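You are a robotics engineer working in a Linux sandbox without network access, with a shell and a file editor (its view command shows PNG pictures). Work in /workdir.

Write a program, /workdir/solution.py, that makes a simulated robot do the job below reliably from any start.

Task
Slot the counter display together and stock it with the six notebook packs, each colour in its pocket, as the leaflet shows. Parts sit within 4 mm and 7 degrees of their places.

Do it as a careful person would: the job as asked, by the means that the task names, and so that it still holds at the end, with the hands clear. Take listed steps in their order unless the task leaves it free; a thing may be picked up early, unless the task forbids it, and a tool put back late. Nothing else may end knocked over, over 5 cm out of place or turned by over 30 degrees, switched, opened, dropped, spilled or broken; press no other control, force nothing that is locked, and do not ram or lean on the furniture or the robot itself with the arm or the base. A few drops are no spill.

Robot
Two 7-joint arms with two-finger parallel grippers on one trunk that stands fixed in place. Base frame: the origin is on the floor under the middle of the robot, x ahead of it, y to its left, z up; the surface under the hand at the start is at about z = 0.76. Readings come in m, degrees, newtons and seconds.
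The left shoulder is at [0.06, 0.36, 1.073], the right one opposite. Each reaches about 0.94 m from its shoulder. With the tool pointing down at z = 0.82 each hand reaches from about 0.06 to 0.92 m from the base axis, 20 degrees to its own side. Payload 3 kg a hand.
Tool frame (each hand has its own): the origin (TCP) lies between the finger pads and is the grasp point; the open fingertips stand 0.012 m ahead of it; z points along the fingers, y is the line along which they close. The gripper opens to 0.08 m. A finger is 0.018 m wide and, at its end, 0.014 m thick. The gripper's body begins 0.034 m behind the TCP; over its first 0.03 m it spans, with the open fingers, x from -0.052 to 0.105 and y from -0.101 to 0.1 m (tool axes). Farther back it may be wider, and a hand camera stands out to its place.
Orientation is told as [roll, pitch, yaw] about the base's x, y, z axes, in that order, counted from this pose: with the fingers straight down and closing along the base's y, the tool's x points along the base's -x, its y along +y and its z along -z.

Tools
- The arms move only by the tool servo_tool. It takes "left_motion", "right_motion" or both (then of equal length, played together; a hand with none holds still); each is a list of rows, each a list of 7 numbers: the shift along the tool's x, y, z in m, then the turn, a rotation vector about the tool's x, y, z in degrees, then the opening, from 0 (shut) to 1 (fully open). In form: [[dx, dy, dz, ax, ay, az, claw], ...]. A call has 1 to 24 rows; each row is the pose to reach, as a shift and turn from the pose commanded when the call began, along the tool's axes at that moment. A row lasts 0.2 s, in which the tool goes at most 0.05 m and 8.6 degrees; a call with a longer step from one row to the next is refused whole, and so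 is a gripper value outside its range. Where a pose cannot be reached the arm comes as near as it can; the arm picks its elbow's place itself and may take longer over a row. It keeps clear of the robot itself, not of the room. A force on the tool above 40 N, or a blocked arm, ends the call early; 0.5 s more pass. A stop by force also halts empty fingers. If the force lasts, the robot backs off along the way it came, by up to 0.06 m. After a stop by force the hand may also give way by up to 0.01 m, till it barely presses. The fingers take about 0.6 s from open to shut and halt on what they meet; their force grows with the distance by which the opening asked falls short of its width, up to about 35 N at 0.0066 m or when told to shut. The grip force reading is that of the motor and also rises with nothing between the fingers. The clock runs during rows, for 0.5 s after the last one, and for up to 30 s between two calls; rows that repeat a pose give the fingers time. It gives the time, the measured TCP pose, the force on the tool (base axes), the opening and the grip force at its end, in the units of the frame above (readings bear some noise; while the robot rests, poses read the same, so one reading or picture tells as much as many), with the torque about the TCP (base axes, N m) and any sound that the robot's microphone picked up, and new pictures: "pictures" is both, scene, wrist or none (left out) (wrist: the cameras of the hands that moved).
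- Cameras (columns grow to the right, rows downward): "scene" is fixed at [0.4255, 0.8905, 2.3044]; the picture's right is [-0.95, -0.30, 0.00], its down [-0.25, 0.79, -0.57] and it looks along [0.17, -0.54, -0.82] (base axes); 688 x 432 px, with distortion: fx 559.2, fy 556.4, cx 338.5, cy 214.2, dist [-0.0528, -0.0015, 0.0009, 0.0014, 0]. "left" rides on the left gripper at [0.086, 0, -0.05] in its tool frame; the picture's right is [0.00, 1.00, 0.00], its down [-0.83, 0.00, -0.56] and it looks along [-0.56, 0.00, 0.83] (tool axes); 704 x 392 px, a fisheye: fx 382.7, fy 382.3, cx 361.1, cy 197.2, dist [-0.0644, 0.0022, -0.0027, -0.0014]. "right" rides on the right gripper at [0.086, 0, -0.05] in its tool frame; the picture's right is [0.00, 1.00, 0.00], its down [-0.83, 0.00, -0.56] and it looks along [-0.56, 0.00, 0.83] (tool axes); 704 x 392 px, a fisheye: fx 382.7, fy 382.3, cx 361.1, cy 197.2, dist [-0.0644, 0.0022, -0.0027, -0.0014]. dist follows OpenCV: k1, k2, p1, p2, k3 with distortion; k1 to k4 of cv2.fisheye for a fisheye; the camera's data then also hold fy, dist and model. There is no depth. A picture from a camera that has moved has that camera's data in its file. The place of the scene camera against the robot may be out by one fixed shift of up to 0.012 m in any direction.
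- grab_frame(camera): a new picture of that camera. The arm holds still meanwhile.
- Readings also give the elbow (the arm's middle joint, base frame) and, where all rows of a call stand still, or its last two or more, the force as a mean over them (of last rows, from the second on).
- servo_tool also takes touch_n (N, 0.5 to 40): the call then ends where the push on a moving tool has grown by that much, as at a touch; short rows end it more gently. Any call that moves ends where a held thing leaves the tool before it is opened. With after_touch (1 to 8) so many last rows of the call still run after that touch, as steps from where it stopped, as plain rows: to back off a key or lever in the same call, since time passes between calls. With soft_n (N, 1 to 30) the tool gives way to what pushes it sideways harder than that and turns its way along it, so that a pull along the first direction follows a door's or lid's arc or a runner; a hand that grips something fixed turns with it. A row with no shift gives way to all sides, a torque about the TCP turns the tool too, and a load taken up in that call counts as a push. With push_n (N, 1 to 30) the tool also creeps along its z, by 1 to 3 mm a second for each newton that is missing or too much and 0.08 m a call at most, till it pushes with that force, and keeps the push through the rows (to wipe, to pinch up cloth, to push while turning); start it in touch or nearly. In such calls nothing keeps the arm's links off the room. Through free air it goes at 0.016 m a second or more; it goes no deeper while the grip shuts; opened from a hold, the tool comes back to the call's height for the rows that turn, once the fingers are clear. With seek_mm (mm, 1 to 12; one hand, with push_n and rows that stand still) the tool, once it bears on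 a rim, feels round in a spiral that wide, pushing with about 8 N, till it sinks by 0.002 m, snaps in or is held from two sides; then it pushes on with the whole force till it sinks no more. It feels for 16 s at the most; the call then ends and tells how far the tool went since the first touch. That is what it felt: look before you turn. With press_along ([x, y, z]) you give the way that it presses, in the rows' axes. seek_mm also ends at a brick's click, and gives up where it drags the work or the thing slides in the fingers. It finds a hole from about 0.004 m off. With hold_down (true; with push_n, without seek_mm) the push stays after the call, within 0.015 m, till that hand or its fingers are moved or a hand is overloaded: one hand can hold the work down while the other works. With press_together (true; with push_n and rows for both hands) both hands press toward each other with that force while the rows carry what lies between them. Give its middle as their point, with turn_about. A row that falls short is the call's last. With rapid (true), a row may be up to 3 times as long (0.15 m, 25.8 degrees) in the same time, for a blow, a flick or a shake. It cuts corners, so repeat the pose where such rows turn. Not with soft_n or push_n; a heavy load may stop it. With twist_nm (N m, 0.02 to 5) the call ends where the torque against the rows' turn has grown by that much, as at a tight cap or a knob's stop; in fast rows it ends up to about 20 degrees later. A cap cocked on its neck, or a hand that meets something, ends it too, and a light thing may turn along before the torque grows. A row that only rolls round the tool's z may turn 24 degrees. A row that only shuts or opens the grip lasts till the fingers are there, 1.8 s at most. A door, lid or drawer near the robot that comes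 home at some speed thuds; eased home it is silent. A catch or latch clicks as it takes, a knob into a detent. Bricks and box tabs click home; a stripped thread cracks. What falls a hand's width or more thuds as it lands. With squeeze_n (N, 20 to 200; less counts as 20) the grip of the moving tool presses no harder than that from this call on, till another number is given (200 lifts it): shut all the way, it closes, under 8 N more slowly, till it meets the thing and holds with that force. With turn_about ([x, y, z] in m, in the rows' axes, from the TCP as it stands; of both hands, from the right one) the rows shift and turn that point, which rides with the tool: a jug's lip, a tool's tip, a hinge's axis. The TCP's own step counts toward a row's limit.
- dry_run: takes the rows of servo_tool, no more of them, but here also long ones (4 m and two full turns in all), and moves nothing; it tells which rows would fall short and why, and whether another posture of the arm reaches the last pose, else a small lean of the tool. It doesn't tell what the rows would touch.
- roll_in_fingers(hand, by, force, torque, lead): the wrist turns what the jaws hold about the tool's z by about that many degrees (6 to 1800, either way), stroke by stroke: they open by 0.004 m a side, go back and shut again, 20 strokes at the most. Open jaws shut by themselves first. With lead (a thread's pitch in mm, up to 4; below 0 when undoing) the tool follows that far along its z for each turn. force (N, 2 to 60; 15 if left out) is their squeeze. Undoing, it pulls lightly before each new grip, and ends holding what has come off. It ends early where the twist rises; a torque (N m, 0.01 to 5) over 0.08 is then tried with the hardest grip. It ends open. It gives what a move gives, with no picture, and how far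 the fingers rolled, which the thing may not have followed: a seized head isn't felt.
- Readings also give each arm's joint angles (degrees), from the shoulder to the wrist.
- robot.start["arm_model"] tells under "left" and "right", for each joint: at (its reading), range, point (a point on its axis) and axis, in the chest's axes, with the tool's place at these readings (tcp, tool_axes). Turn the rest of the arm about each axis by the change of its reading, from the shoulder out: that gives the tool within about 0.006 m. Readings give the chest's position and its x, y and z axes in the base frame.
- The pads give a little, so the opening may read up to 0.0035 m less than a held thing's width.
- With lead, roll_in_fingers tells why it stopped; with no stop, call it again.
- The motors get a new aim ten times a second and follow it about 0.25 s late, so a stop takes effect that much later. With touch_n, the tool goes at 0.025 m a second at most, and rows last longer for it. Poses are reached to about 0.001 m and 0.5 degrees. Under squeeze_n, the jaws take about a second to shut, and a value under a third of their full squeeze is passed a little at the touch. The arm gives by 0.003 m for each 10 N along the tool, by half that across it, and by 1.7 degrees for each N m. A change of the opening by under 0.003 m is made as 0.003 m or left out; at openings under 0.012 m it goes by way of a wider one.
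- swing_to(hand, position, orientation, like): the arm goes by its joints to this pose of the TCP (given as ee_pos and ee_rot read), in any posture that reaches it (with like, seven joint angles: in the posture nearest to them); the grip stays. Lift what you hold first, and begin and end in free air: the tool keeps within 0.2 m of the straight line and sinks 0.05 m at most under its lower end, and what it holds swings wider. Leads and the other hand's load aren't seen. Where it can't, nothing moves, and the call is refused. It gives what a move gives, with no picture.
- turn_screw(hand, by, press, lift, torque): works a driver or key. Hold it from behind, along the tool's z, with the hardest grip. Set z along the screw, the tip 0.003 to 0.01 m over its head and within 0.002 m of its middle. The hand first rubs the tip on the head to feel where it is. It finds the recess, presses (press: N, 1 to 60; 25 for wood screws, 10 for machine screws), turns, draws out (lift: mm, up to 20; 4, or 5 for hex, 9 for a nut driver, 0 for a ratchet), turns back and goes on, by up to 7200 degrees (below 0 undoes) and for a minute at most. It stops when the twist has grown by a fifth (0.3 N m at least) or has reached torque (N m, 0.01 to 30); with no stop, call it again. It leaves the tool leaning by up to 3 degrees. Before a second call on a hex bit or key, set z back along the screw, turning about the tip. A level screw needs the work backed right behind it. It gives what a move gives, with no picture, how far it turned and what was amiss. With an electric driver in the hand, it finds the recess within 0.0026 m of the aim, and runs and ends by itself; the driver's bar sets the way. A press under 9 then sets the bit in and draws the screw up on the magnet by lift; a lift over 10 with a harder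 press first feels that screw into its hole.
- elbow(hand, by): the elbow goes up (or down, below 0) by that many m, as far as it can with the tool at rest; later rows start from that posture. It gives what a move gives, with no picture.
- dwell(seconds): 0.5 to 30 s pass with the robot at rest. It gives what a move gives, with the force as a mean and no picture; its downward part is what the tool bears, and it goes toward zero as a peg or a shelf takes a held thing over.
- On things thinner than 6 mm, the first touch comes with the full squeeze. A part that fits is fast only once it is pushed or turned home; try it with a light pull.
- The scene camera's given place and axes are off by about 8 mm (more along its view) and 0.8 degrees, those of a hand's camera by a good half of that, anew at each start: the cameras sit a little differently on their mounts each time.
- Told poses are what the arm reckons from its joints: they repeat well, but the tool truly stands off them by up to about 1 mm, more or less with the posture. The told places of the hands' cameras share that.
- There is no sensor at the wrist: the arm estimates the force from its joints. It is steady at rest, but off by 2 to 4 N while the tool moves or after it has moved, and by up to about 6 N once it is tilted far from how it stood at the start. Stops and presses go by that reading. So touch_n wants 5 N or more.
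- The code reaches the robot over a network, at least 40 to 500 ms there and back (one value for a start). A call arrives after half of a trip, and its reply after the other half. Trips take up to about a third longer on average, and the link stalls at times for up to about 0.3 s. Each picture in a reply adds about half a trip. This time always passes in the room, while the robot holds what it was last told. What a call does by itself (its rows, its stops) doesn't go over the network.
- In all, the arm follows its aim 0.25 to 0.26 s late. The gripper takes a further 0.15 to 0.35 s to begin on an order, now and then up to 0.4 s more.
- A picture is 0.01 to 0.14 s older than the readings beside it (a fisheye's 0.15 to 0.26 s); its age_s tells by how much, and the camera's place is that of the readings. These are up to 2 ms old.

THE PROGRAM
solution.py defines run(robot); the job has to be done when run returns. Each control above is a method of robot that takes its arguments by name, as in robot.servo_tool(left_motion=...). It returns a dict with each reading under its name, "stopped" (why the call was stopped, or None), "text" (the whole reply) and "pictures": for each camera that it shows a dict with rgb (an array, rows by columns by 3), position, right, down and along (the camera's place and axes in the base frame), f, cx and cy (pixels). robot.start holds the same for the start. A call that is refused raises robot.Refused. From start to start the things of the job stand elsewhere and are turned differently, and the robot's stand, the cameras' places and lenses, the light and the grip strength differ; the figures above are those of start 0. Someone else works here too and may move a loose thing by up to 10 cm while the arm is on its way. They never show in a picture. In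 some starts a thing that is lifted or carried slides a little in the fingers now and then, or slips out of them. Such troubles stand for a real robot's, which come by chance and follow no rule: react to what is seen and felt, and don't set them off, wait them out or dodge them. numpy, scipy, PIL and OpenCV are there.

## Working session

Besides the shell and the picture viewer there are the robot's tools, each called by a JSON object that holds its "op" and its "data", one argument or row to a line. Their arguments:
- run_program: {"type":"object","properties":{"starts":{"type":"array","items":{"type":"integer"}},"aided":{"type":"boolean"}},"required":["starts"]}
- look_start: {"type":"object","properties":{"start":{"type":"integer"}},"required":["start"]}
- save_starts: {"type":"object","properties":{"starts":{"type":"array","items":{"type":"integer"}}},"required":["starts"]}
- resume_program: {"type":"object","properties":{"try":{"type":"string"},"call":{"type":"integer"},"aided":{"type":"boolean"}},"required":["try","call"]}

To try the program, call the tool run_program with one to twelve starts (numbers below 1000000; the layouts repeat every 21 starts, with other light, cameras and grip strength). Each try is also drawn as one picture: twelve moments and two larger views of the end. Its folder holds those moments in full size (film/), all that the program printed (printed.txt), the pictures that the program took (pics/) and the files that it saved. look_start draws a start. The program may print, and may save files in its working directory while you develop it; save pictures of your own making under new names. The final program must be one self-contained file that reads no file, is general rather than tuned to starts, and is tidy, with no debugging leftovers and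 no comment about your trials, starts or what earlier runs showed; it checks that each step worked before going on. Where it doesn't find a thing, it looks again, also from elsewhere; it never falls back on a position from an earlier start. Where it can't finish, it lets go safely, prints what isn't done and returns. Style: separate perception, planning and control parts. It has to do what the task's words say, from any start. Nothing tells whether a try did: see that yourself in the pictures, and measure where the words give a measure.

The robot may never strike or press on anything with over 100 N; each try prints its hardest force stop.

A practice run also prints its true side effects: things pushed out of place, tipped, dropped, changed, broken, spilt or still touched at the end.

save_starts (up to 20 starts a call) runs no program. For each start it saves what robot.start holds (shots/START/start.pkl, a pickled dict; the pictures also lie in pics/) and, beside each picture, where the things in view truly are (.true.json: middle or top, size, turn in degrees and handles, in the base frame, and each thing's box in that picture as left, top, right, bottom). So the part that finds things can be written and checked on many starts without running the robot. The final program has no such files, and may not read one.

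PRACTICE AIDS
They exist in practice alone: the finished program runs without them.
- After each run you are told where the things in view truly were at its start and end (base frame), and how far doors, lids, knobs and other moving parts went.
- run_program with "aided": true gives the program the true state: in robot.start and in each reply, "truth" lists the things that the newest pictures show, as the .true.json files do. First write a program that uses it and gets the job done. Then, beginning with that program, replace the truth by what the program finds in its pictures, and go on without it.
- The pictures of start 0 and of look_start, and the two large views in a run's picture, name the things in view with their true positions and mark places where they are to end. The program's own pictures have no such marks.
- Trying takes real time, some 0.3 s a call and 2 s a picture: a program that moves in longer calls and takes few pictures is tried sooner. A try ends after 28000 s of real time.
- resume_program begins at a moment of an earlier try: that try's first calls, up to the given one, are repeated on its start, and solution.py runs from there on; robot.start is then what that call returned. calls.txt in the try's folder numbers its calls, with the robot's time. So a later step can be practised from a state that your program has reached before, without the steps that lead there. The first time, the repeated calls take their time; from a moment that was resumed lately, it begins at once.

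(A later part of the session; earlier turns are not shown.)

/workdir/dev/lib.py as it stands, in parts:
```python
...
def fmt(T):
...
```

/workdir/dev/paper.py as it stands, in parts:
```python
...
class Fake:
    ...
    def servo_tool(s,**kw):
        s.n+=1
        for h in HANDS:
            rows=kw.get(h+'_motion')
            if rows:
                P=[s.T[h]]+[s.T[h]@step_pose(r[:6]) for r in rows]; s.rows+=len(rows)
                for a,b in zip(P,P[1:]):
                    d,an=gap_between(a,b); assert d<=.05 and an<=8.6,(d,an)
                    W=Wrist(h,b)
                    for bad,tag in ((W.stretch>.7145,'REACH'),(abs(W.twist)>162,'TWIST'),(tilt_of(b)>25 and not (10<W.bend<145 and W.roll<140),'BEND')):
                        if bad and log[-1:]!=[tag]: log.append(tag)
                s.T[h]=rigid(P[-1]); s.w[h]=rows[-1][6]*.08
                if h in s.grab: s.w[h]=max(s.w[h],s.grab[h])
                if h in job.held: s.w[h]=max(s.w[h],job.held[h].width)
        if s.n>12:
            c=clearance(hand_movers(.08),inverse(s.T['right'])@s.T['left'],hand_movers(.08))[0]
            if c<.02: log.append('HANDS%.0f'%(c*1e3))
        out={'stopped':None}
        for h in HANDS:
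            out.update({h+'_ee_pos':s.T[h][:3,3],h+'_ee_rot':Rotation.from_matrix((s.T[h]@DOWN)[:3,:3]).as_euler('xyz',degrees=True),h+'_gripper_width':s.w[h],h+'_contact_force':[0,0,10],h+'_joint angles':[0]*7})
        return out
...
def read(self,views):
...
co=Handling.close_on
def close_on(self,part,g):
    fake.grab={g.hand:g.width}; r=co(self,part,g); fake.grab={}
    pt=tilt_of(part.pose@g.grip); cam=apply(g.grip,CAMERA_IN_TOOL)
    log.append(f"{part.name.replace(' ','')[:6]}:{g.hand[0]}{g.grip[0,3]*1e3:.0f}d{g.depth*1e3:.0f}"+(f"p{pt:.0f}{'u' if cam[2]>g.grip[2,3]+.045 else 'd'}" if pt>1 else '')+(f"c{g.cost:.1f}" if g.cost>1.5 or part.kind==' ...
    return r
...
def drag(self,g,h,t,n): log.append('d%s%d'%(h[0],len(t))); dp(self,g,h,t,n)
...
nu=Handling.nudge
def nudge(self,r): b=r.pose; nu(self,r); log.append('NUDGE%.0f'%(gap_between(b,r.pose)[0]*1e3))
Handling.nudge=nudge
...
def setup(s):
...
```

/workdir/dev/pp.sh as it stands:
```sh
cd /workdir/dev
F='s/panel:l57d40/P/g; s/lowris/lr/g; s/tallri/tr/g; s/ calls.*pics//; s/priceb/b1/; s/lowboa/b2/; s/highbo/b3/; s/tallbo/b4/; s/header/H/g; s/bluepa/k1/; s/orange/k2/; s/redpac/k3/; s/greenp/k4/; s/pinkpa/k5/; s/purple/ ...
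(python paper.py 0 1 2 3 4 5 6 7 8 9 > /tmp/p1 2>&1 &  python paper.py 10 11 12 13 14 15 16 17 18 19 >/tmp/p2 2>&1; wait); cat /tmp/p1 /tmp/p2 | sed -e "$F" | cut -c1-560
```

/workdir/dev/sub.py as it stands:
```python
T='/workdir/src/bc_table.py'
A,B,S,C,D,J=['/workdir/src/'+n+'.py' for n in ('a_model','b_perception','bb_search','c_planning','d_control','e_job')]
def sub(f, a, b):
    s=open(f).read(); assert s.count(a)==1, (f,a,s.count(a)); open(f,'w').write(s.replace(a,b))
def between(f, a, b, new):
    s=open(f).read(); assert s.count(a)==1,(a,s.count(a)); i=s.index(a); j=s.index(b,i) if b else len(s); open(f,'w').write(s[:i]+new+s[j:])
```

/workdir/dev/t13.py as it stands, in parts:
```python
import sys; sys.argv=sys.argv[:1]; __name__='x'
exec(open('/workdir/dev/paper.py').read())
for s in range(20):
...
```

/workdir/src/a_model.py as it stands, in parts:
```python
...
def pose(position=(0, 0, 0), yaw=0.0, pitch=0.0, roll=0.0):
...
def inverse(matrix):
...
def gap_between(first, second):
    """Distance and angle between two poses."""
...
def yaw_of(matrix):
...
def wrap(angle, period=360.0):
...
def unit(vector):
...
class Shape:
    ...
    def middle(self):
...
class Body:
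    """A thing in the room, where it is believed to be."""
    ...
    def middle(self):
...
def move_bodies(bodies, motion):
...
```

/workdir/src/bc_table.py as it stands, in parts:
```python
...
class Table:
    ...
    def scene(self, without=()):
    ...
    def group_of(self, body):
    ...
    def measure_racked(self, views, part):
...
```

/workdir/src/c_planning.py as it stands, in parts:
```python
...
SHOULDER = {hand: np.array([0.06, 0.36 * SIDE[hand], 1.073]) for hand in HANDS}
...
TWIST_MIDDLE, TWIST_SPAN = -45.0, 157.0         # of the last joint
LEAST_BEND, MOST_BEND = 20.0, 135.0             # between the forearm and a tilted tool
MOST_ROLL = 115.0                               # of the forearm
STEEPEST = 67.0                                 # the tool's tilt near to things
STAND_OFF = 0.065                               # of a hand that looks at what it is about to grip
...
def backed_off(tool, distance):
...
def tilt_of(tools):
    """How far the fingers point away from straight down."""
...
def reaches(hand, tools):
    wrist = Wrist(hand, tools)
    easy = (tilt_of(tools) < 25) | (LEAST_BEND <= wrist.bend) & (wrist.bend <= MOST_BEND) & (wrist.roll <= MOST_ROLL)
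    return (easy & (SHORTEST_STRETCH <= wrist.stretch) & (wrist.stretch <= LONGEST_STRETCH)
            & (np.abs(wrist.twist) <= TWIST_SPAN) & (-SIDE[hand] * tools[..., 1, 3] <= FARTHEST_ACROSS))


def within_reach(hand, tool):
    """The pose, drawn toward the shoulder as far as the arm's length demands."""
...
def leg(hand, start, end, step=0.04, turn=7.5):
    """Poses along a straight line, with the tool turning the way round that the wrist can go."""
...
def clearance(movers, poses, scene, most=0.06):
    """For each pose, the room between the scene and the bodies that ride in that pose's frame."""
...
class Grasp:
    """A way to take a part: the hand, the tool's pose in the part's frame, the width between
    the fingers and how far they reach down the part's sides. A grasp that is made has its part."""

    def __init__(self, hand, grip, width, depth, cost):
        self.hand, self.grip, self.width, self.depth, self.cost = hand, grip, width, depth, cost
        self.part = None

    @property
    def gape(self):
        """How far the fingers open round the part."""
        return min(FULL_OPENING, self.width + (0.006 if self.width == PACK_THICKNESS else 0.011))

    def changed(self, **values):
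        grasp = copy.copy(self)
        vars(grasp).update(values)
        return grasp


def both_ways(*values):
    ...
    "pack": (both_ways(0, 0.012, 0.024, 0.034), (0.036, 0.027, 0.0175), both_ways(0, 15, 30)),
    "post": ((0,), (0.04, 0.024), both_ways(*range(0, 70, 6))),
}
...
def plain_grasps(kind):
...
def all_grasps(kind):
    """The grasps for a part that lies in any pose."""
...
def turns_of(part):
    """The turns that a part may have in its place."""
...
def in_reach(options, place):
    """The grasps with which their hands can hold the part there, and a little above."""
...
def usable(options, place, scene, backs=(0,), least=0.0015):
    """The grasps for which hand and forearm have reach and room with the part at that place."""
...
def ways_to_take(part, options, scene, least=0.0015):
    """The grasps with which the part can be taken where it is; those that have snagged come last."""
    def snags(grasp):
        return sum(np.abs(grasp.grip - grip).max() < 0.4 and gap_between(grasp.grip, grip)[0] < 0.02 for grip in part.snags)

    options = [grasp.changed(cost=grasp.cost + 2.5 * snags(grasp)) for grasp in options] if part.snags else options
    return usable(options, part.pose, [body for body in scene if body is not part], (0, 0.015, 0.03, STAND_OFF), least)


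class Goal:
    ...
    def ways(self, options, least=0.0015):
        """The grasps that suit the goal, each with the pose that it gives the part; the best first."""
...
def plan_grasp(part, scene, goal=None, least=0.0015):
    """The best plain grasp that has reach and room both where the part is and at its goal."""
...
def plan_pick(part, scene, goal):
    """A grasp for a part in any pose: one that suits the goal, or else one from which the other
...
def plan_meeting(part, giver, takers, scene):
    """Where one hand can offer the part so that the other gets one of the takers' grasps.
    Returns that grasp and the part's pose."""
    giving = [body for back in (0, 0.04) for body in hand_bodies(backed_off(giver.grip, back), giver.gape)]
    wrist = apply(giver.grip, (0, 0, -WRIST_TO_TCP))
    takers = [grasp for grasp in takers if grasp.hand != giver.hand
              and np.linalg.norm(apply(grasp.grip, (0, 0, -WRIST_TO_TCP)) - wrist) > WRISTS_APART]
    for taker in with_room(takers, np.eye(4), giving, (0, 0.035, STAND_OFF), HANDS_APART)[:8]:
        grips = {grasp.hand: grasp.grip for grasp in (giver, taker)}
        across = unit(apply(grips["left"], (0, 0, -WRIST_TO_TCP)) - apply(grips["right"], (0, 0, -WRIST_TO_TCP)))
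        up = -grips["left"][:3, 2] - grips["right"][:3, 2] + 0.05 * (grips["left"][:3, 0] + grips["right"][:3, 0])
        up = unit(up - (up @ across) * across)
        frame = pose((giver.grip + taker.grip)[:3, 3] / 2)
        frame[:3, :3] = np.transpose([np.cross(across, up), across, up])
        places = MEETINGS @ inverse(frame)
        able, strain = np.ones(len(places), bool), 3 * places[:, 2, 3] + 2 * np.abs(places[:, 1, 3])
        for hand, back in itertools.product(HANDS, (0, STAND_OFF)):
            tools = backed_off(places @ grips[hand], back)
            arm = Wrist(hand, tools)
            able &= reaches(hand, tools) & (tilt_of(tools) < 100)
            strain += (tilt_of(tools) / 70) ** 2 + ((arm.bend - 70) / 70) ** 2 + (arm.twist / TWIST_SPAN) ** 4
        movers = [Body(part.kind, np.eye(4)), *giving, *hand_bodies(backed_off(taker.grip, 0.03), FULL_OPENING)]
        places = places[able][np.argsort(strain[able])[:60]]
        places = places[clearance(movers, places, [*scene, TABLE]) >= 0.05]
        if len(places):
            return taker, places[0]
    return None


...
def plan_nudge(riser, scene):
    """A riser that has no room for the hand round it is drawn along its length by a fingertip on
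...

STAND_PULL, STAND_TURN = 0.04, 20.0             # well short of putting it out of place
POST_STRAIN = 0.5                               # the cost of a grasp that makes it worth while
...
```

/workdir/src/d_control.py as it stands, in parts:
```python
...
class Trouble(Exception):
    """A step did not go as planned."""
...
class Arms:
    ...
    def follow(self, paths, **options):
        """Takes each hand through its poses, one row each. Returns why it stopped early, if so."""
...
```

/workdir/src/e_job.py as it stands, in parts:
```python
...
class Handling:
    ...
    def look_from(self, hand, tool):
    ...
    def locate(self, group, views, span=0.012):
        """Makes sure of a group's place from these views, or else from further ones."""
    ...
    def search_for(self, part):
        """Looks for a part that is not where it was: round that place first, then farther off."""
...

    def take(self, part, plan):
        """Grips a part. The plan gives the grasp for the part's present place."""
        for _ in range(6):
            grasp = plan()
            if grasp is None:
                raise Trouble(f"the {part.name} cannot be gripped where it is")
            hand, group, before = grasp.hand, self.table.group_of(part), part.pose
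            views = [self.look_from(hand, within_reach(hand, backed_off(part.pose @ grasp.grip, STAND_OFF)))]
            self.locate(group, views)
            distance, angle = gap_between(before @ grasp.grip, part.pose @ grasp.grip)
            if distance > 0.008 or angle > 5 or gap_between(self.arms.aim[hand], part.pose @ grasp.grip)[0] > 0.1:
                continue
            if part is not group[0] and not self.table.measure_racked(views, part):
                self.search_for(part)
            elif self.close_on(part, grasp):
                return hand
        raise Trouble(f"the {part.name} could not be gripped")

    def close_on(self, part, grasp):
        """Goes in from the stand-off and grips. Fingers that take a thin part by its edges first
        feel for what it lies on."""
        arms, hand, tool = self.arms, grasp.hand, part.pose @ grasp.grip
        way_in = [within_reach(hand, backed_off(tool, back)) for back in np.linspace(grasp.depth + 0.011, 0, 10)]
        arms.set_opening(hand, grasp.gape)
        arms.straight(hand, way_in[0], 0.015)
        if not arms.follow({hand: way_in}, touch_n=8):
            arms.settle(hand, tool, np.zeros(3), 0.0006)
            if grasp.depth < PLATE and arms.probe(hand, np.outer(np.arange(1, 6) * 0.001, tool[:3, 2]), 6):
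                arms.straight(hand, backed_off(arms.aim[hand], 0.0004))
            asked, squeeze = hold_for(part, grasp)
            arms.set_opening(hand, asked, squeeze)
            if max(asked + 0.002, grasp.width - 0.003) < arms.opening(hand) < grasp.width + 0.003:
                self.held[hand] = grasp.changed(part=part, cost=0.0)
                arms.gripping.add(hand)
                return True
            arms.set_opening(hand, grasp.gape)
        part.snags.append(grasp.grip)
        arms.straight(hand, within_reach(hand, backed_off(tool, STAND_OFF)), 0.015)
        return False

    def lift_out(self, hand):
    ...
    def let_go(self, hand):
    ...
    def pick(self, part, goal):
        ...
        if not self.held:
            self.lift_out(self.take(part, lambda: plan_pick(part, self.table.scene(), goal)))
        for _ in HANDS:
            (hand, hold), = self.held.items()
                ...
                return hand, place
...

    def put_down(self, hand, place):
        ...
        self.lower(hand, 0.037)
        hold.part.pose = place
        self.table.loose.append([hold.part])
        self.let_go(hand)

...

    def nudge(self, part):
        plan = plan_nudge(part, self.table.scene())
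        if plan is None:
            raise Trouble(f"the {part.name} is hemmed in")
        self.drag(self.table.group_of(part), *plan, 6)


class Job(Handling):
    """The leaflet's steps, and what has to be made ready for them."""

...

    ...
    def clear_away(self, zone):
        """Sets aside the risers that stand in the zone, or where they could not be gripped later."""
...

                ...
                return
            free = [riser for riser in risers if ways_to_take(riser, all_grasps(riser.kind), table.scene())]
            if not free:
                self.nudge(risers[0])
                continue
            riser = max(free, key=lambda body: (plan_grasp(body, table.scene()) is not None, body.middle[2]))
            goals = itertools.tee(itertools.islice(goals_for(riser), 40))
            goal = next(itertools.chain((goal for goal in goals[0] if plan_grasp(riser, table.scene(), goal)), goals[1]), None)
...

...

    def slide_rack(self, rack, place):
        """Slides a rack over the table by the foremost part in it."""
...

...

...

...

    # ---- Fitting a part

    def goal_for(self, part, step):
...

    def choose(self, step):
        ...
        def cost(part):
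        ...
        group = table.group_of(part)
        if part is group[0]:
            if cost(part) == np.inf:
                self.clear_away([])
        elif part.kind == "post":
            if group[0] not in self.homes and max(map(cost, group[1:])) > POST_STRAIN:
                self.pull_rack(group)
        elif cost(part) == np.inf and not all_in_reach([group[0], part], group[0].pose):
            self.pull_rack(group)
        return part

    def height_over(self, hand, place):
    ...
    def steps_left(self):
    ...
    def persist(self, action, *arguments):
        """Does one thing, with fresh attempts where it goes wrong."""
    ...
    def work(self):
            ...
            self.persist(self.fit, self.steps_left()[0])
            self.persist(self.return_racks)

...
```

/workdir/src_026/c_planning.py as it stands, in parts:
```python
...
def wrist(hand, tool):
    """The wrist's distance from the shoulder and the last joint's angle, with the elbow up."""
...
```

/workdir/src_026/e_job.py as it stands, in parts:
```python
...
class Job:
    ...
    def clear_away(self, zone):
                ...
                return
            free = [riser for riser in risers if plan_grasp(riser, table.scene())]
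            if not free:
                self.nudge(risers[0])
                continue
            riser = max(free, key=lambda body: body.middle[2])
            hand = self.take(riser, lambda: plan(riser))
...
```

```bash
cd /workdir/dev && python - <<'EOF'
exec(open('/workdir/dev/sub.py').read())
sub(C, '''    easy = (tilt_of(tools) < 25) | (LEAST_BEND <= wrist.bend) & (wrist.bend <= MOST_BEND) & (wrist.roll <= MOST_ROLL)
''', '''    easy = (tilt_of(tools) < 25) | (wrist.roll <= np.minimum(4 * wrist.bend - 20, MOST_ROLL)) & (wrist.bend <= MOST_BEND)
''')
sub(C, '''LEAST_BEND, MOST_BEND = 20.0, 135.0             # between the forearm and a tilted tool
MOST_ROLL = 115.0                               # of the forearm
''', '''MOST_BEND, MOST_ROLL = 135.0, 115.0             # between forearm and tool, and about the forearm
''')
sub(C, '''    "post": ((0,), (0.04, 0.024), both_ways(*range(0, 70, 6))),''', '''    "post": (both_ways(0, 0.007), (0.04, 0.024), both_ways(*range(0, 70, 6))),''')
sub('/workdir/dev/paper.py', "not (10<W.bend<145 and W.roll<140)", "not (W.bend<145 and W.roll<min(140,6*W.bend))")
EOF
cat > t14.py <<'EOF'
import sys; sys.argv=sys.argv[:1]; __name__='x'
exec(open('/workdir/dev/paper.py').read())
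for s in (7,11):
    setup(s)
    try: job.work()
    except Trouble as e: print(e)
    tb=job.table; st=job.steps_left()[0]; p=st.part
    print(log)
    if p is None:
        for g in tb.groups: print(g[0].kind,fmt(g[0].pose))
        continue
    goal=job.goal_for(p,st)
    print(fmt(p.pose),[fmt(inverse(p.pose)@b.pose) for b in tb.racks[2][1:]])
    gs=all_grasps('pack'); print(len(gs), len(in_reach(gs,p.pose)))
    for backs in ((0,),(0,0.015,0.03),(0,0.015,0.03,STAND_OFF)):
        w=usable(gs,p.pose,tb.scene(without=[p]),backs); print(backs,len(w),[(g.hand[0],int(g.grip[0,3]*1e3),int(g.grip[2,3]*1e3),int(tilt_of(p.pose@g.grip))) for g in w[:20]])
    takers=[g for g,_ in goal.ways(gs)]; print('takers',[(g.hand[0],int(g.grip[0,3]*1e3),int(g.grip[2,3]*1e3),int(tilt_of(g.grip))) for g in takers])
EOF
python t14.py
```

```text
the green pack cannot be gripped where it is
['tallri:r0d40', 'lowris:r0d24', 'lowris:r0d24p20u', 'dr20', 'NOTURN', 'turn-12', 'tallri:l0d40', 'panel:l57d40', 'panel:l57d40', 'panel:l57d40', 'priceb:l-68d13', 'lowboa:l-68d13', 'highbo:l-68d40', 'S35/0[', 'header:l0d40', ']', 'tallbo:l-35d40', 'S35/0[', 'header:l0d40', ']', 'lowris:r0d24', 'v101', 'lowris:r0d24', 'v101', 'tallri:r0d40', 'v117', 'tallri:l0d40', 'v117', 'bluepa:r0d18', 'orange:r0d36', 'redpac:r12d36', 'v8']
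(824.6 -488.9 766.0 | 0.00 0.00 -89.00) ['(-78.7 109.1 -0.0 | -0.00 -0.00 68.92)', '(-4.1 80.4 -0.0 | -0.00 -0.00 68.92)']
1144 197
(0,) 0 []
(0, 0.015, 0.03) 0 []
(0, 0.015, 0.03, 0.065) 0 []
takers [('r', 0, 123, 0), ('l', 0, 123, 0), ('r', 12, 123, 0), ('l', -12, 123, 0), ('r', 24, 123, 0), ('l', -24, 123, 0), ('r', 34, 123, 0), ('l', -34, 123, 0), ('r', 0, 132, 0), ('r', 12, 132, 0), ('l', 0, 132, 0), ('r', -12, 123, 15), ('r', 12, 123, 15), ('r', 12, 123, 15), ('l', -12, 132, 0), ('r', 24, 132, 0), ('r', 24, 123, 15), ('l', -24, 132, 0), ('r', 34, 132, 0), ('r', 0, 121, 0), ('r', 0, 132, 15), ('r', 0, 132, 15), ('l', 12, 123, 15), ('r', 34, 123, 15), ('l', -34, 132, 0), ('l', 0, 121, 0), ('r', 0, 141, 0), ('r', -12, 132, 15), ('r', -12, 132, 15), ('r', 12, 132, 15), ('r', 12, 132, 15), ('l', 0, 132, 15), ('r', 12, 141, 0), ('l', 0, 141, 0), ('r', -24, 132, 15), ('r', 24, 132, 15), ('r', 24, 132, 15), ('l', -12, 132, 15), ('r', -12, 123, 0), ('r', 33, 121, 0), ('l', 12, 132, 15), ('l', -12, 141, 0), ('r', 24, 141, 0), ('r', -34, 132, 15), ('r', 34, 132, 15), ('r', 34, 132, 15), ('l', -33, 121, 0), ('l', -24, 132, 15), ('r', 24, 123, 29), ('r', -24, 123, 0), ('l', 12, 123, 0), ('l', -24, 141, 0), ('r', 34, 141, 0), ('r', 0, 141, 15), ('r', 0, 141, 15), ('l', -34, 132, 15), ('r', 12, 132, 29), ('r', 34, 123, 29), ('r', -34, 123, 0), ('r', 0, 134, 0), ('l', -34, 141, 0), ('l', 24, 123, 0), ('l', -24, 132, 15), ('r', -12, 141, 15), ('r', -12, 141, 15), ('r', 12, 141, 15), ('r', 12, 141, 15), ('r', 24, 132, 29), ('l', 0, 134, 0), ('l', 0, 141, 15), ('l', 34, 123, 0), ('l', 24, 123, 29), ('l', -34, 132, 15), ('r', 0, 123, 15), ('r', -24, 141, 15), ('r', 24, 141, 15), ('r', 24, 141, 15), ('r', 34, 132, 29), ('r', 34, 132, 29), ('r', -12, 132, 0), ('l', 12, 132, 29), ('l', -24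, 141, 15), ('l', -12, 141, 15), ('l', 12, 141, 15), ('r', -12, 123, 15), ('r', -34, 141, 15), ('r', 34, 141, 15), ('r', 34, 141, 15), ('r', 0, 141, 29), ('l', -34, 141, 15), ('r', 33, 134, 0), ('r', 0, 141, 29), ('r', -24, 132, 0), ('l', -24, 141, 15), ('l', 12, 132, 0), ('l', 0, 141, 29), ('l', 24, 132, 29), ('r', -24, 123, 15), ('r', -24, 123, 15), ('r', 24, 123, 15), ('l', -33, 134, 0), ('r', -34, 132, 0), ('l', -34, 141, 15), ('r', -12, 141, 29), ('r', 12, 141, 29), ('r', 12, 141, 29), ('r', -12, 141, 29), ('r', 0, 132, 15), ('l', -12, 141, 29), ('l', 34, 132, 29), ('l', 24, 132, 0), ('l', 12, 141, 29), ('r', 0, 134, 20), ('r', 0, 134, 20), ('r', -34, 123, 15), ('r', 34, 123, 15), ('r', 33, 121, 20), ('r', -12, 132, 29), ('l', -12, 132, 29), ('r', 24, 141, 29), ('l', 0, 141, 29), ('l', -24, 141, 29), ('r', -12, 132, 15), ('r', 12, 132, 15), ('l', 34, 132, 0), ('r', 0, 147, 0), ('r', -24, 141, 29), ('l', 24, 123, 15), ('r', 34, 141, 29), ('l', -24, 132, 29), ('r', -24, 132, 29), ('l', -34, 141, 29), ('l', -12, 141, 29), ('r', -12, 141, 0), ('l', 0, 134, 20), ('r', -34, 141, 29), ('l', 12, 141, 29), ('r', -24, 132, 15), ('r', -24, 132, 15), ('r', 24, 132, 15), ('l', 0, 147, 0), ('l', 34, 123, 15), ('l', -34, 132, 29), ('r', -33, 121, 0), ('r', -34, 132, 29), ('r', -24, 141, 0), ('r', -34, 132, 15), ('r', 34, 132, 15), ('r', -33, 134, 20), ('r', 33, 134, 20), ('r', 33, 134, 20), ('l', 12, 141, 0), ('l', 24, 141, 29), ('r', 0, 132, 29), ('l', 0, 132, 15), ('r', 24, 123, 29), ('r', -34, 141, 0), ('l', 24, 132, 15), ('r', 33, 147, 0), ('l', 33, 121, 0), ('r', 0, 141, 15), ('l', 34, 141, 29), ('l', -12, 132, 15), ('l', 24, 141, 0), ('r', -12, 132, 29), ('r', 12, 132, 29), ('r', 34, 123, 29), ('l', 12, 132, 15), ('l', -33, 134, 20), ('l', 0, 141, 15), ('l', -33, 147, 0), ('l',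 34, 132, 15), ('r', -12, 141, 15), ('r', 12, 141, 15), ('l', 34, 141, 0), ('r', -24, 132, 29), ('r', 24, 132, 29), ('r', 0, 147, 20), ('r', 0, 147, 20), ('l', 24, 132, 15), ('l', -12, 141, 15), ('l', 12, 141, 15), ('r', -24, 141, 15), ('r', -24, 141, 15), ('r', 24, 141, 15), ('l', 34, 123, 29), ('l', 24, 141, 15), ('r', -34, 141, 15), ('r', -34, 141, 15), ('r', 34, 141, 15), ('l', 0, 147, 20), ('r', 0, 141, 29), ('r', -33, 134, 0), ('l', 34, 141, 15), ('l', 24, 141, 15), ('r', 33, 121, 39), ('r', 19, 135, 30), ('r', -33, 147, 20), ('r', 33, 147, 20), ('r', 33, 147, 20), ('r', -12, 141, 29), ('r', 12, 141, 29), ('l', -33, 147, 20), ('l', 33, 134, 0), ('r', 0, 134, 20), ('r', 33, 121, 20), ('l', 34, 141, 15), ('r', -24, 141, 29), ('r', 24, 141, 29), ('r', 19, 135, 50), ('l', -33, 147, 20), ('r', 33, 134, 39), ('r', 34, 141, 29), ('l', 19, 135, 30), ('l', -19, 135, 30), ('r', -19, 135, 30), ('r', -33, 121, 20), ('l', -33, 121, 20), ('l', 33, 121, 20), ('r', 33, 134, 20), ('r', -33, 134, 20), ('l', -33, 134, 20), ('r', -33, 147, 0), ('r', 0, 147, 39), ('l', 33, 134, 20), ('l', 33, 147, 0), ('r', 0, 147, 20), ('r', 33, 135, 30), ('l', 0, 147, 39), ('r', 0, 147, 39), ('l', 0, 147, 20), ('l', 0, 147, 39), ('r', 33, 147, 39), ('r', 33, 135, 50), ('r', 0, 134, 39), ('l', -33, 135, 30), ('l', 33, 135, 30), ('r', 33, 121, 39), ('r', -33, 135, 30), ('r', 19, 135, 30), ('r', -33, 147, 20), ('r', 33, 147, 20), ('l', -33, 147, 39), ('r', -33, 147, 20), ('r', 33, 121, 59), ('r', -33, 147, 39), ('l', 33, 147, 20), ('r', 19, 135, 50), ('r', 33, 134, 39), ('l', 33, 147, 20), ('r', 45, 135, 30), ('r', 33, 134, 59), ('r', 45, 135, 50), ('r', 0, 147, 39), ('r', 33, 135, 30), ('r', 33, 147, 39), ('r', 33, 135, 50), ('r', 33, 147, 59), ('r', 33, 121, 59), ('r', 45, 135, 30), ('r', 33, 134, 59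), ('r', 45, 135, 50), ('l', -45, 135, 30), ('l', 45, 135, 30), ('r', -45, 135, 30), ('r', 33, 147, 59)]
the tall riser cannot be gripped where it is
['tallri:r0d40', 'lowris:l0d24', 'lowris:l0d24']
plinth (808.0 -111.0 760.0 | 0.00 0.00 93.00)
board rack (762.0 222.0 760.0 | 0.00 0.00 -91.64)
pack rack (731.0 -409.0 760.0 | 0.00 0.00 -91.00)
post stand (898.7 -373.7 760.0 | 0.00 0.00 -62.17)
tall riser (587.0 -308.0 760.0 | 0.00 0.00 66.00)
tall riser (440.0 -349.0 760.0 | 0.00 0.00 0.00)
low riser (490.0 176.0 760.0 | 0.00 0.00 0.00)
low riser (490.0 276.0 760.0 | 0.00 0.00 0.00)
```

```bash
cd /workdir/dev && python - <<'EOF'
exec(open('/workdir/dev/sub.py').read())
between(C, 'STAND_PULL, STAND_TURN', None, '''SMALL_PULL, SMALL_TURN = 0.04, 20.0             # well short of putting a rack out of place


def plan_pull(rack, scene):
    """Where a rack is to be drawn so that its parts can be taken. The board rack goes back later;
    the others stay, and are drawn only a little."""
    base = rack[0]
    origin, yaw = base.pose[:3, 3], yaw_of(base.pose)
    if base.kind == "post stand":
        way = unit((SHOULDER["left" if origin[1] > 0 else "right"] - origin) * (1, 1, 0))
        turn = np.clip(wrap(np.degrees(np.arctan2(way[1], way[0])) + 90 - yaw, 180), -SMALL_TURN, SMALL_TURN)
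        places = [pose(origin + way * SMALL_PULL * shift, yaw + turn * share)
                  for shift in (1, 0.75, 0.5) for share in (1, 0.5, 0)]
    else:
        places = [base.pose @ pose((0, -pull, 0)) for pull in np.arange(0.025, 0.2, 0.01)]
        places = [place for place in places if all_handy(rack, place @ pose((0, 0.008, 0)), scene)
                  if base.kind == "board rack" or gap_between(base.pose, place)[0] < SMALL_PULL]
    return next((place for place in places if clearance([Body(base.kind, np.eye(4))], place, scene)[0] >= 0.008
                 and plan_handle(rack, place, scene)), None)


def all_handy(rack, place, scene):
    """Whether the rack's parts could be taken from straight above, were it at that place."""
    motion = place @ inverse(rack[0].pose)
    return all(usable([grasp for grasp in plain_grasps(part.kind) if tilt_of(grasp.grip) < 1], motion @ part.pose, scene)
               for part in rack[1:])


def plan_handle(rack, place, scene):
    """The foremost part by which the rack can be slid to that place, and the grasp for it."""
    for part in sorted(rack[1:], key=lambda part: part.middle[0]):
        options = ways_to_take(part, plain_grasps(part.kind), [*scene, *rack])
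        for grasp in usable(options, place @ inverse(rack[0].pose) @ part.pose, scene):
            return grasp.changed(part=part)
    return None
''')
between(J, '    def slide_rack(', '    # ---- Fitting a part', '''    def fixtures(self, rack):
        """The things round a rack that cannot be set aside."""
        return [body for group in (self.table.display, *self.table.racks) if group is not rack for body in group]

    def slide_rack(self, rack, place):
        """Slides a rack over the table by one of the parts in it."""
        self.clear_away([Body(rack[0].kind, place)])
        hand = self.take(lambda: plan_handle(rack, place, self.table.scene(without=rack)), rack[0].name)
        motion = place @ inverse(rack[0].pose)
        self.arms.follow({hand: leg(hand, self.arms.aim[hand], motion @ self.arms.aim[hand], 0.005, 2)})
        move_bodies(rack, motion)
        self.let_go(hand)

    def pull_rack(self, rack):
        place = plan_pull(rack, self.fixtures(rack))
        if place is not None:
            self.homes.setdefault(rack[0], rack[0].pose)
            self.slide_rack(rack, place)

    def return_rack(self):
        """The board rack goes back as soon as its far parts are out."""
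        rack = self.table.racks[0]
        home = self.homes.get(rack[0], rack[0].pose)
        if rack[1:] and gap_between(rack[0].pose, home)[0] > 0.03 and all_handy(rack, home, self.fixtures(rack)):
            self.slide_rack(rack, home)

''')
sub(J, 'self.persist(self.return_racks)', 'self.persist(self.return_rack)')
between(J, '''        if part is group[0]:
            if cost(part) == np.inf:''', '        return part\n', '''        if part is group[0]:
            if cost(part) == np.inf:
                self.clear_away([])
        elif part.kind == "post":
            if group[0] not in self.homes and max(map(cost, group[1:])) == np.inf:
                self.pull_rack(group)
        elif cost(part) == np.inf and not all_handy([group[0], part], group[0].pose, self.fixtures(group)):
            self.pull_rack(group)
''')
between(J, '    def take(self, part, plan):', '    def close_on(', '''    def take(self, plan, name):
        """Grips a part. The plan gives the grasp, with its part, for things as they stand now."""
        for _ in range(6):
            grasp = plan()
            if grasp is None:
                raise Trouble(f"the {name} cannot be gripped where it is")
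            hand, part, tool = grasp.hand, grasp.part, grasp.part.pose @ grasp.grip
            group = self.table.group_of(part)
            views = [self.look_from(hand, within_reach(hand, backed_off(tool, STAND_OFF)))]
            stand_off = self.arms.aim[hand]
            self.locate(group, views)
            distance, angle = gap_between(tool, part.pose @ grasp.grip)
            if distance > 0.008 or angle > 5 or self.arms.aim[hand] is not stand_off:
                continue
            if part is not group[0] and not self.table.measure_racked(views, part):
                self.search_for(part)
            elif self.close_on(grasp):
                return hand
        raise Trouble(f"the {name} could not be gripped")

''')
sub(J, 'def close_on(self, part, grasp):', 'def close_on(self, grasp):')
sub(J, "arms, hand, tool = self.arms, grasp.hand, part.pose @ grasp.grip", "arms, hand, part, tool = self.arms, grasp.hand, grasp.part, grasp.part.pose @ grasp.grip")
sub(J, "self.held[hand] = grasp.changed(part=part, cost=0.0)", "self.held[hand] = grasp")
sub(J, "self.close_on(part, grasp):\n                self.let_go(giver)", "self.close_on(grasp):\n                self.let_go(giver)")
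sub(J, "self.lift_out(self.take(part, lambda: plan_pick(part, self.table.scene(), goal)))", "self.lift_out(self.take(lambda: plan_pick(part, self.table.scene(), goal), part.name))")
sub(C, "            return taker, places[0]", "            return taker.changed(part=part), places[0]")
sub(C, '''    options = [grasp.changed(cost=grasp.cost + 2.5 * snags(grasp)) for grasp in options] if part.snags else options
    return usable(options, part.pose, [body for body in scene if body is not part], (0, 0.015, 0.03, STAND_OFF), least)''',
'''    options = usable(options, part.pose, [body for body in scene if body is not part], (0, 0.015, 0.03, STAND_OFF), least)
    return sorted((grasp.changed(part=part, cost=grasp.cost + 2.5 * snags(grasp)) for grasp in options), key=cost_of)''')
sub(C, "the fingers and how far they reach down the part's sides. A grasp that is made has its part.", "the fingers and how far they reach down the part's sides; once it is chosen, also the part.")
sub(J, '''            free = [riser for riser in risers if ways_to_take(riser, all_grasps(riser.kind), table.scene())]
            if not free:
                self.nudge(risers[0])
                continue
            riser = max(free, key=lambda body: (plan_grasp(body, table.scene()) is not None, body.middle[2]))
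''', '''            free = [riser for riser in risers if plan_grasp(riser, table.scene())]
            riser = max(free or risers, key=lambda body: body.middle[2])
            if not free and riser.pose[2, 2] > 0.99 and self.nudge(riser):
                continue
''')
between(J, '    def nudge(self, part):', 'class Job(', '''    def nudge(self, part):
        """Draws a part to where it can be gripped. Tells whether there was a way to."""
        plan = plan_nudge(part, self.table.scene())
        if plan is not None:
            self.drag(self.table.group_of(part), *plan, 6)
        return plan is not None


''')
sub(J, '''        hold.part.pose = place
        self.table.loose''', '''        hold.part.pose = max((place @ turn for turn in turns_of(hold.part)), key=lambda turned: turned[2, 2].round(2))
        self.table.loose''')
P='/workdir/dev/paper.py'
sub(P, "def close_on(self,part,g):\n    fake.grab={g.hand:g.width}; r=co(self,part,g)", "def close_on(self,g):\n    part=g.part; fake.grab={g.hand:g.width}; r=co(self,g)")
sub(P, "b=r.pose; nu(self,r); log.append('NUDGE%.0f'%(gap_between(b,r.pose)[0]*1e3))", "b=r.pose; k=nu(self,r); log.append('NUDGE%.0f'%(gap_between(b,r.pose)[0]*1e3)); return k")
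EOF
time bash pp.sh | sed 's/b1:l-68d13 b2:l-68d13 b3:l-68d40//; s/priceb:l-68d13 b2:l-68d13 b3:l-68d40 b4:l-35d40//; s/k5:r0d36 v8 k6:r0d36 v8//; s/ v101//g; s/ v117//g'
```

```text
0 [ 0.53 -0.05] tr:r0d40 lr:l0d24 dr20 turn77 turn36 turn21 P P S55/0[ lr:l0d13 b1:l0d13 ] P  S55/0[ H:l0d40 ] lr:l0d24 lr:l0d24 tr:r0d40 tr:r0d40 k1:r12d36 k2:r-12d36p15u v7 k3:r0d18 k4:r24d36 v8  post:r-7d40p18uc-2.3 post:r-7d40p18uc-2.4 H:l0d40 | 494 15s
1 [ 0.53 -0.06] lr:r0d13 lr:l0d13 dr20 P P S65/0[ lr:l0d13 b1:l0d13 ] P  S65/0[ H:l0d40 ] lr:l0d24 lr:r0d13 v90 tr:r0d40 tr:r0d40 k1:r34d36 k2:r0d36 k3:r0d18 k4:r0d36 v8  post:r-7d40p36uc-0.0 REACH post:r-7d40p42uc1.0 H:l0d40 | 465 12s
2 [ 0.53 -0.06] tr:r0d40 tr:r0d40 lr:l0d13 dr20 NOTURN turn-33 tr:r0d40 tr:r0d40 turn-68 turn-65 turn-9 P P P  S45/0[ H:l0d40 ] b4:l-35d40 S45/0[ dl11 NUDGE40 H:l0d40 ] lr:l0d24 lr:l0d24 tr:r0d40 tr:r0d40 k1:r0d36 k2:r-34d36 k3:r0d36 v8 k4:r0d36 v8  post:r-7d40p12uc-2.4 post:r-7d40p18uc-2.4 H:l0d40 | 540 17s
3 [ 0.53 -0.07] tr:r0d40 lr:r0d24 dr20 P P S55/0[ b1:l0d13 ] P  S55/0[ H:l0d40 ] lr:r0d24 lr:l0d24 tr:r0d40 tr:r0d40 k1:r0d18 k2:r34d36 k3:r12d36 v8 k4:r0d36 v8  post:r-7d40p24dc-0.0 post:r-7d40p42dc3.0 H:l0d40 | 455 12s
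4 [0.53 0.03] tr:r0d40 lr:l0d13 dl20 P P S55/0[ lr:l0d13 b1:l0d13 ] P  S55/0[ H:l0d40 ] lr:l0d24 lr:l0d24 tr:l15d40 tr:r0d40 k1:r24d36 k2:r12d36 k3:r0d36 v8 k4:r34d36p30d v11  post:r-7d40p12uc-2.3 post:r-7d40p12uc-2.4 H:l0d40 | 468 13s
5 [ 0.53 -0.  ] tr:l0d40 lr:l-30d24 dr11 NUDGE60 dr20 turn-56 turn-32 P P S55/0[ tr:l0d40 b1:l0d13 ] P  S55/0[ H:l0d40 ] lr:l0d13 v90 lr:r0d13p20u v92 tr:l0d40 tr:r0d40 k1:r12d36 k2:r-12d36p15u v7 k3:r0d18 k4:r34d36 v8  post:r-7d40p18uc-2.2 post:r-7d40p18uc-2.3 H:l0d40 | 498 14s
6 [ 0.53 -0.1 ] tr:r0d40 lr:l0d24 lr:l0d24 dr20 turn19 turn8 P P S55/0[ lr:l0d24 b1:l0d13 ] P  S55/0[ H:l0d40 ] lr:l0d24 lr:l0d24 tr:r0d40 tr:r0d40 k1:r0d18 k2:r-12d18p15u k3:r0d36 v8 k4:r12d36 v8  post:r-7d40p12uc-2.4 post:r-7d40p24uc-2.1 H:l0d40 | 496 14s
7 [ 0.53 -0.06] tr:r0d40 lr:r0d24 lr:r0d24p20u dr20 NOTURN turn-12 tr:l0d40 P P P  S35/0[ H:l0d40 ] b4:l-35d40 S35/0[ H:l0d40 ] lr:r0d24 lr:r0d24 tr:r0d40 tr:l0d40 k1:r0d18 k2:r0d36 k3:r12d36 v8 TROUBLE the green pack cannot be gripped where it is | 372 12s
8 [ 0.53 -0.02] lr:l0d24 lr:r0d24 dr20 P P S55/0[ dl11 NUDGE20 b1:l0d13 ] P  S55/0[ H:l0d40 ] lr:l-30d13 v90 lr:r-30d13 v90 tr:r0d40 tr:r0d40 k1:r0d36 k2:r0d36 k3:r0d18 k4:r0d36 v8  post:r-7d40p30uc-1.6 post:r-7d40p30uc-1.7 H:l0d40 | 460 12s
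9 [ 0.53 -0.06] tr:r0d40 lr:r0d24 dr20 turn-12 P P S65/0[ lr:l0d24 b1:l0d13 ] P  S65/0[ H:l0d40 ] lr:r0d24 lr:l0d24 tr:r0d40 tr:r0d40 k1:r0d18 k2:r0d18 k3:r24d36 v8 k4:r0d36 v8  post:r-7d40p24uc-2.0 post:r-7d40p36uc-0.2 H:l0d40 | 478 12s
10 [0.53 0.07] tr:r0d40 lr:l0d24 dl20 turn-14 P P S65/0[ lr:l15d13 b1:l0d13 ] P  S65/0[ H:l0d40 ] lr:l0d24 lr:l0d24 tr:r0d40 tr:r0d40 k1:r0d18 k2:r12d36 k3:r24d36 v8 k4:r0d36 v8  post:r-7d40p24uc-1.8 post:r-7d40p24uc-2.0 H:l0d40 | 477 13s
11 [ 0.53 -0.09] tr:r0d40 lr:l0d24 lr:l0d24 dr11 NUDGE60 tr:r30d40 dr20 turn62 turn83 turn27 P P S65/0[ lr:l0d24 lr:l0d24 b1:l0d13 ] P  S65/0[ H:l0d40 ] lr:l0d24 lr:l0d24 tr:r0d40 tr:r0d40 k1:r0d36 k2:r-24d18p30uc1.9 v5 k3:r0d36 v8 k4:r0d36 v8  post:r-7d40p12dc-0.4 post:r-7d40p24dc-0.0 H:l0d40 | 536 19s
12 [0.53 0.03] tr:r0d40 lr:l0d24 lr:l0d24 dl20 turn10 P P S65/0[ lr:l0d24 b1:l0d13 ] P  S65/0[ H:l0d40 ] lr:l0d24 lr:l0d24 tr:r0d40 tr:r0d40 k1:r12d36 k2:r0d36 k3:r0d36 v8 k4:r0d36 v8  S40/20[ post:r-7d40p36dc1.9 ] post:r-7d40p24uc-1.9 post:r-7d40p24uc-2.0 H:l0d40 | 499 13s
13 [0.53 0.04] tr:l0d40 lr:r0d24 lr:l0d13 dl20 P P P  S25/0[ H:l0d40 ] b4:l-35d40 lr:r0d24 lr:l0d13 v90 TWIST tr:l-30d40p20d v119 tr:r15d40 k1:r0d18 k2:r0d18 k3:r0d36 v8 k4:r0d36 v8  S40/20[ post:r-7d40p30uc-1.2 ] post:r-7d40p24uc-1.9 post:r-7d40p24uc-2.1 H:l0d40 | 464 12s
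14 [0.53 0.05] tr:l0d40 lr:r0d24 lr:r0d24 dr11 NUDGE80 dl20 NOTURN turn-13 tr:l0d40 P P P  S45/0[ tr:l0d40 H:l0d40 ] b4:l-35d40 S45/0[ H:l0d40 ] lr:r0d24 lr:r0d24 tr:l0d40 tr:r-30d40p20d v119 k1:r0d18 k2:r0d27p15u k3:r0d36 v8 k4:r0d36 v8  post:r-7d40p12uc-2.2 post:r-7d40p18uc-2.3 H:l0d40 | 508 14s
15 [ 0.53 -0.08] tr:r0d40 lr:l0d24 lr:r0d13p20u dr20 P P S45/0[ lr:l0d24 b1:l0d13 ] P  S45/0[ H:l0d40 ] lr:l0d24 lr:r15d24 tr:r15d40 tr:r0d40 k1:r0d18 k2:r0d36 k3:r24d36 v8 k4:r0d36 v8  post:r-7d40p24uc-2.1 post:r-7d40p30dc0.2 H:l0d40 | 477 13s
16 [ 0.53 -0.07] tr:r0d40 lr:l0d13 lr:r0d24 dr20 turn6 P P S65/0[ lr:l0d13 b1:l0d13 ] P  S65/0[ H:l0d40 ] lr:l0d24 lr:l0d24 tr:r0d40 tr:r0d40 k1:r0d36 k2:r0d36 k3:r0d36 v8 k4:r0d36 v8  post:r-7d40p18dc-0.3 post:r-7d40p30dc0.2 H:l0d40 | 483 14s
17 [0.53 0.05] lr:r0d24 dl20 turn-50 turn-9 P P S55/0[ lr:l0d24 b1:l0d13 ] P  S55/0[ H:l0d40 ] lr:l0d24 lr:r0d24 tr:r0d40 tr:r0d40 k1:r0d18 k2:r24d36 k3:r0d36 v8 k4:r0d36 v8  post:r-7d40p30uc-1.5 post:r-7d40p36uc-0.1 H:l0d40 | 471 14s
18 [0.53 0.03] lr:l0d24 lr:r0d24 dr11 NUDGE120 dl20 P P P  S25/0[ H:l0d40 ] b4:l-35d40 lr:l-30d24 lr:r-30d13p20d TWIST v92 tr:r0d40 tr:r-30d40 k1:r0d18 k2:r0d36 k3:r0d18 k4:r0d36 v8  S40/20[ post:r-7d40p54dc5.3 ] post:r-7d40p30uc-1.5 post:r-7d40p36dc1.9 H:l0d40 | 454 11s
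19 [ 0.53 -0.1 ] tr:r0d40 lr:l0d24 lr:l0d24 dr20 P P S75/0[ lr:l0d24 b1:l0d13 ] P  S75/0[ H:l0d40 ] lr:l0d24 lr:r-30d13p20d v92 tr:r0d40 tr:r30d40 k1:r0d18 k2:r0d36 k3:r34d36 v8 k4:r24d36 v8  post:r-7d40p18uc-2.3 post:r-7d40p24uc-2.1 H:l0d40 | 485 12s
real	2m15.813s
user	4m25.690s
sys	0m0.425s
```

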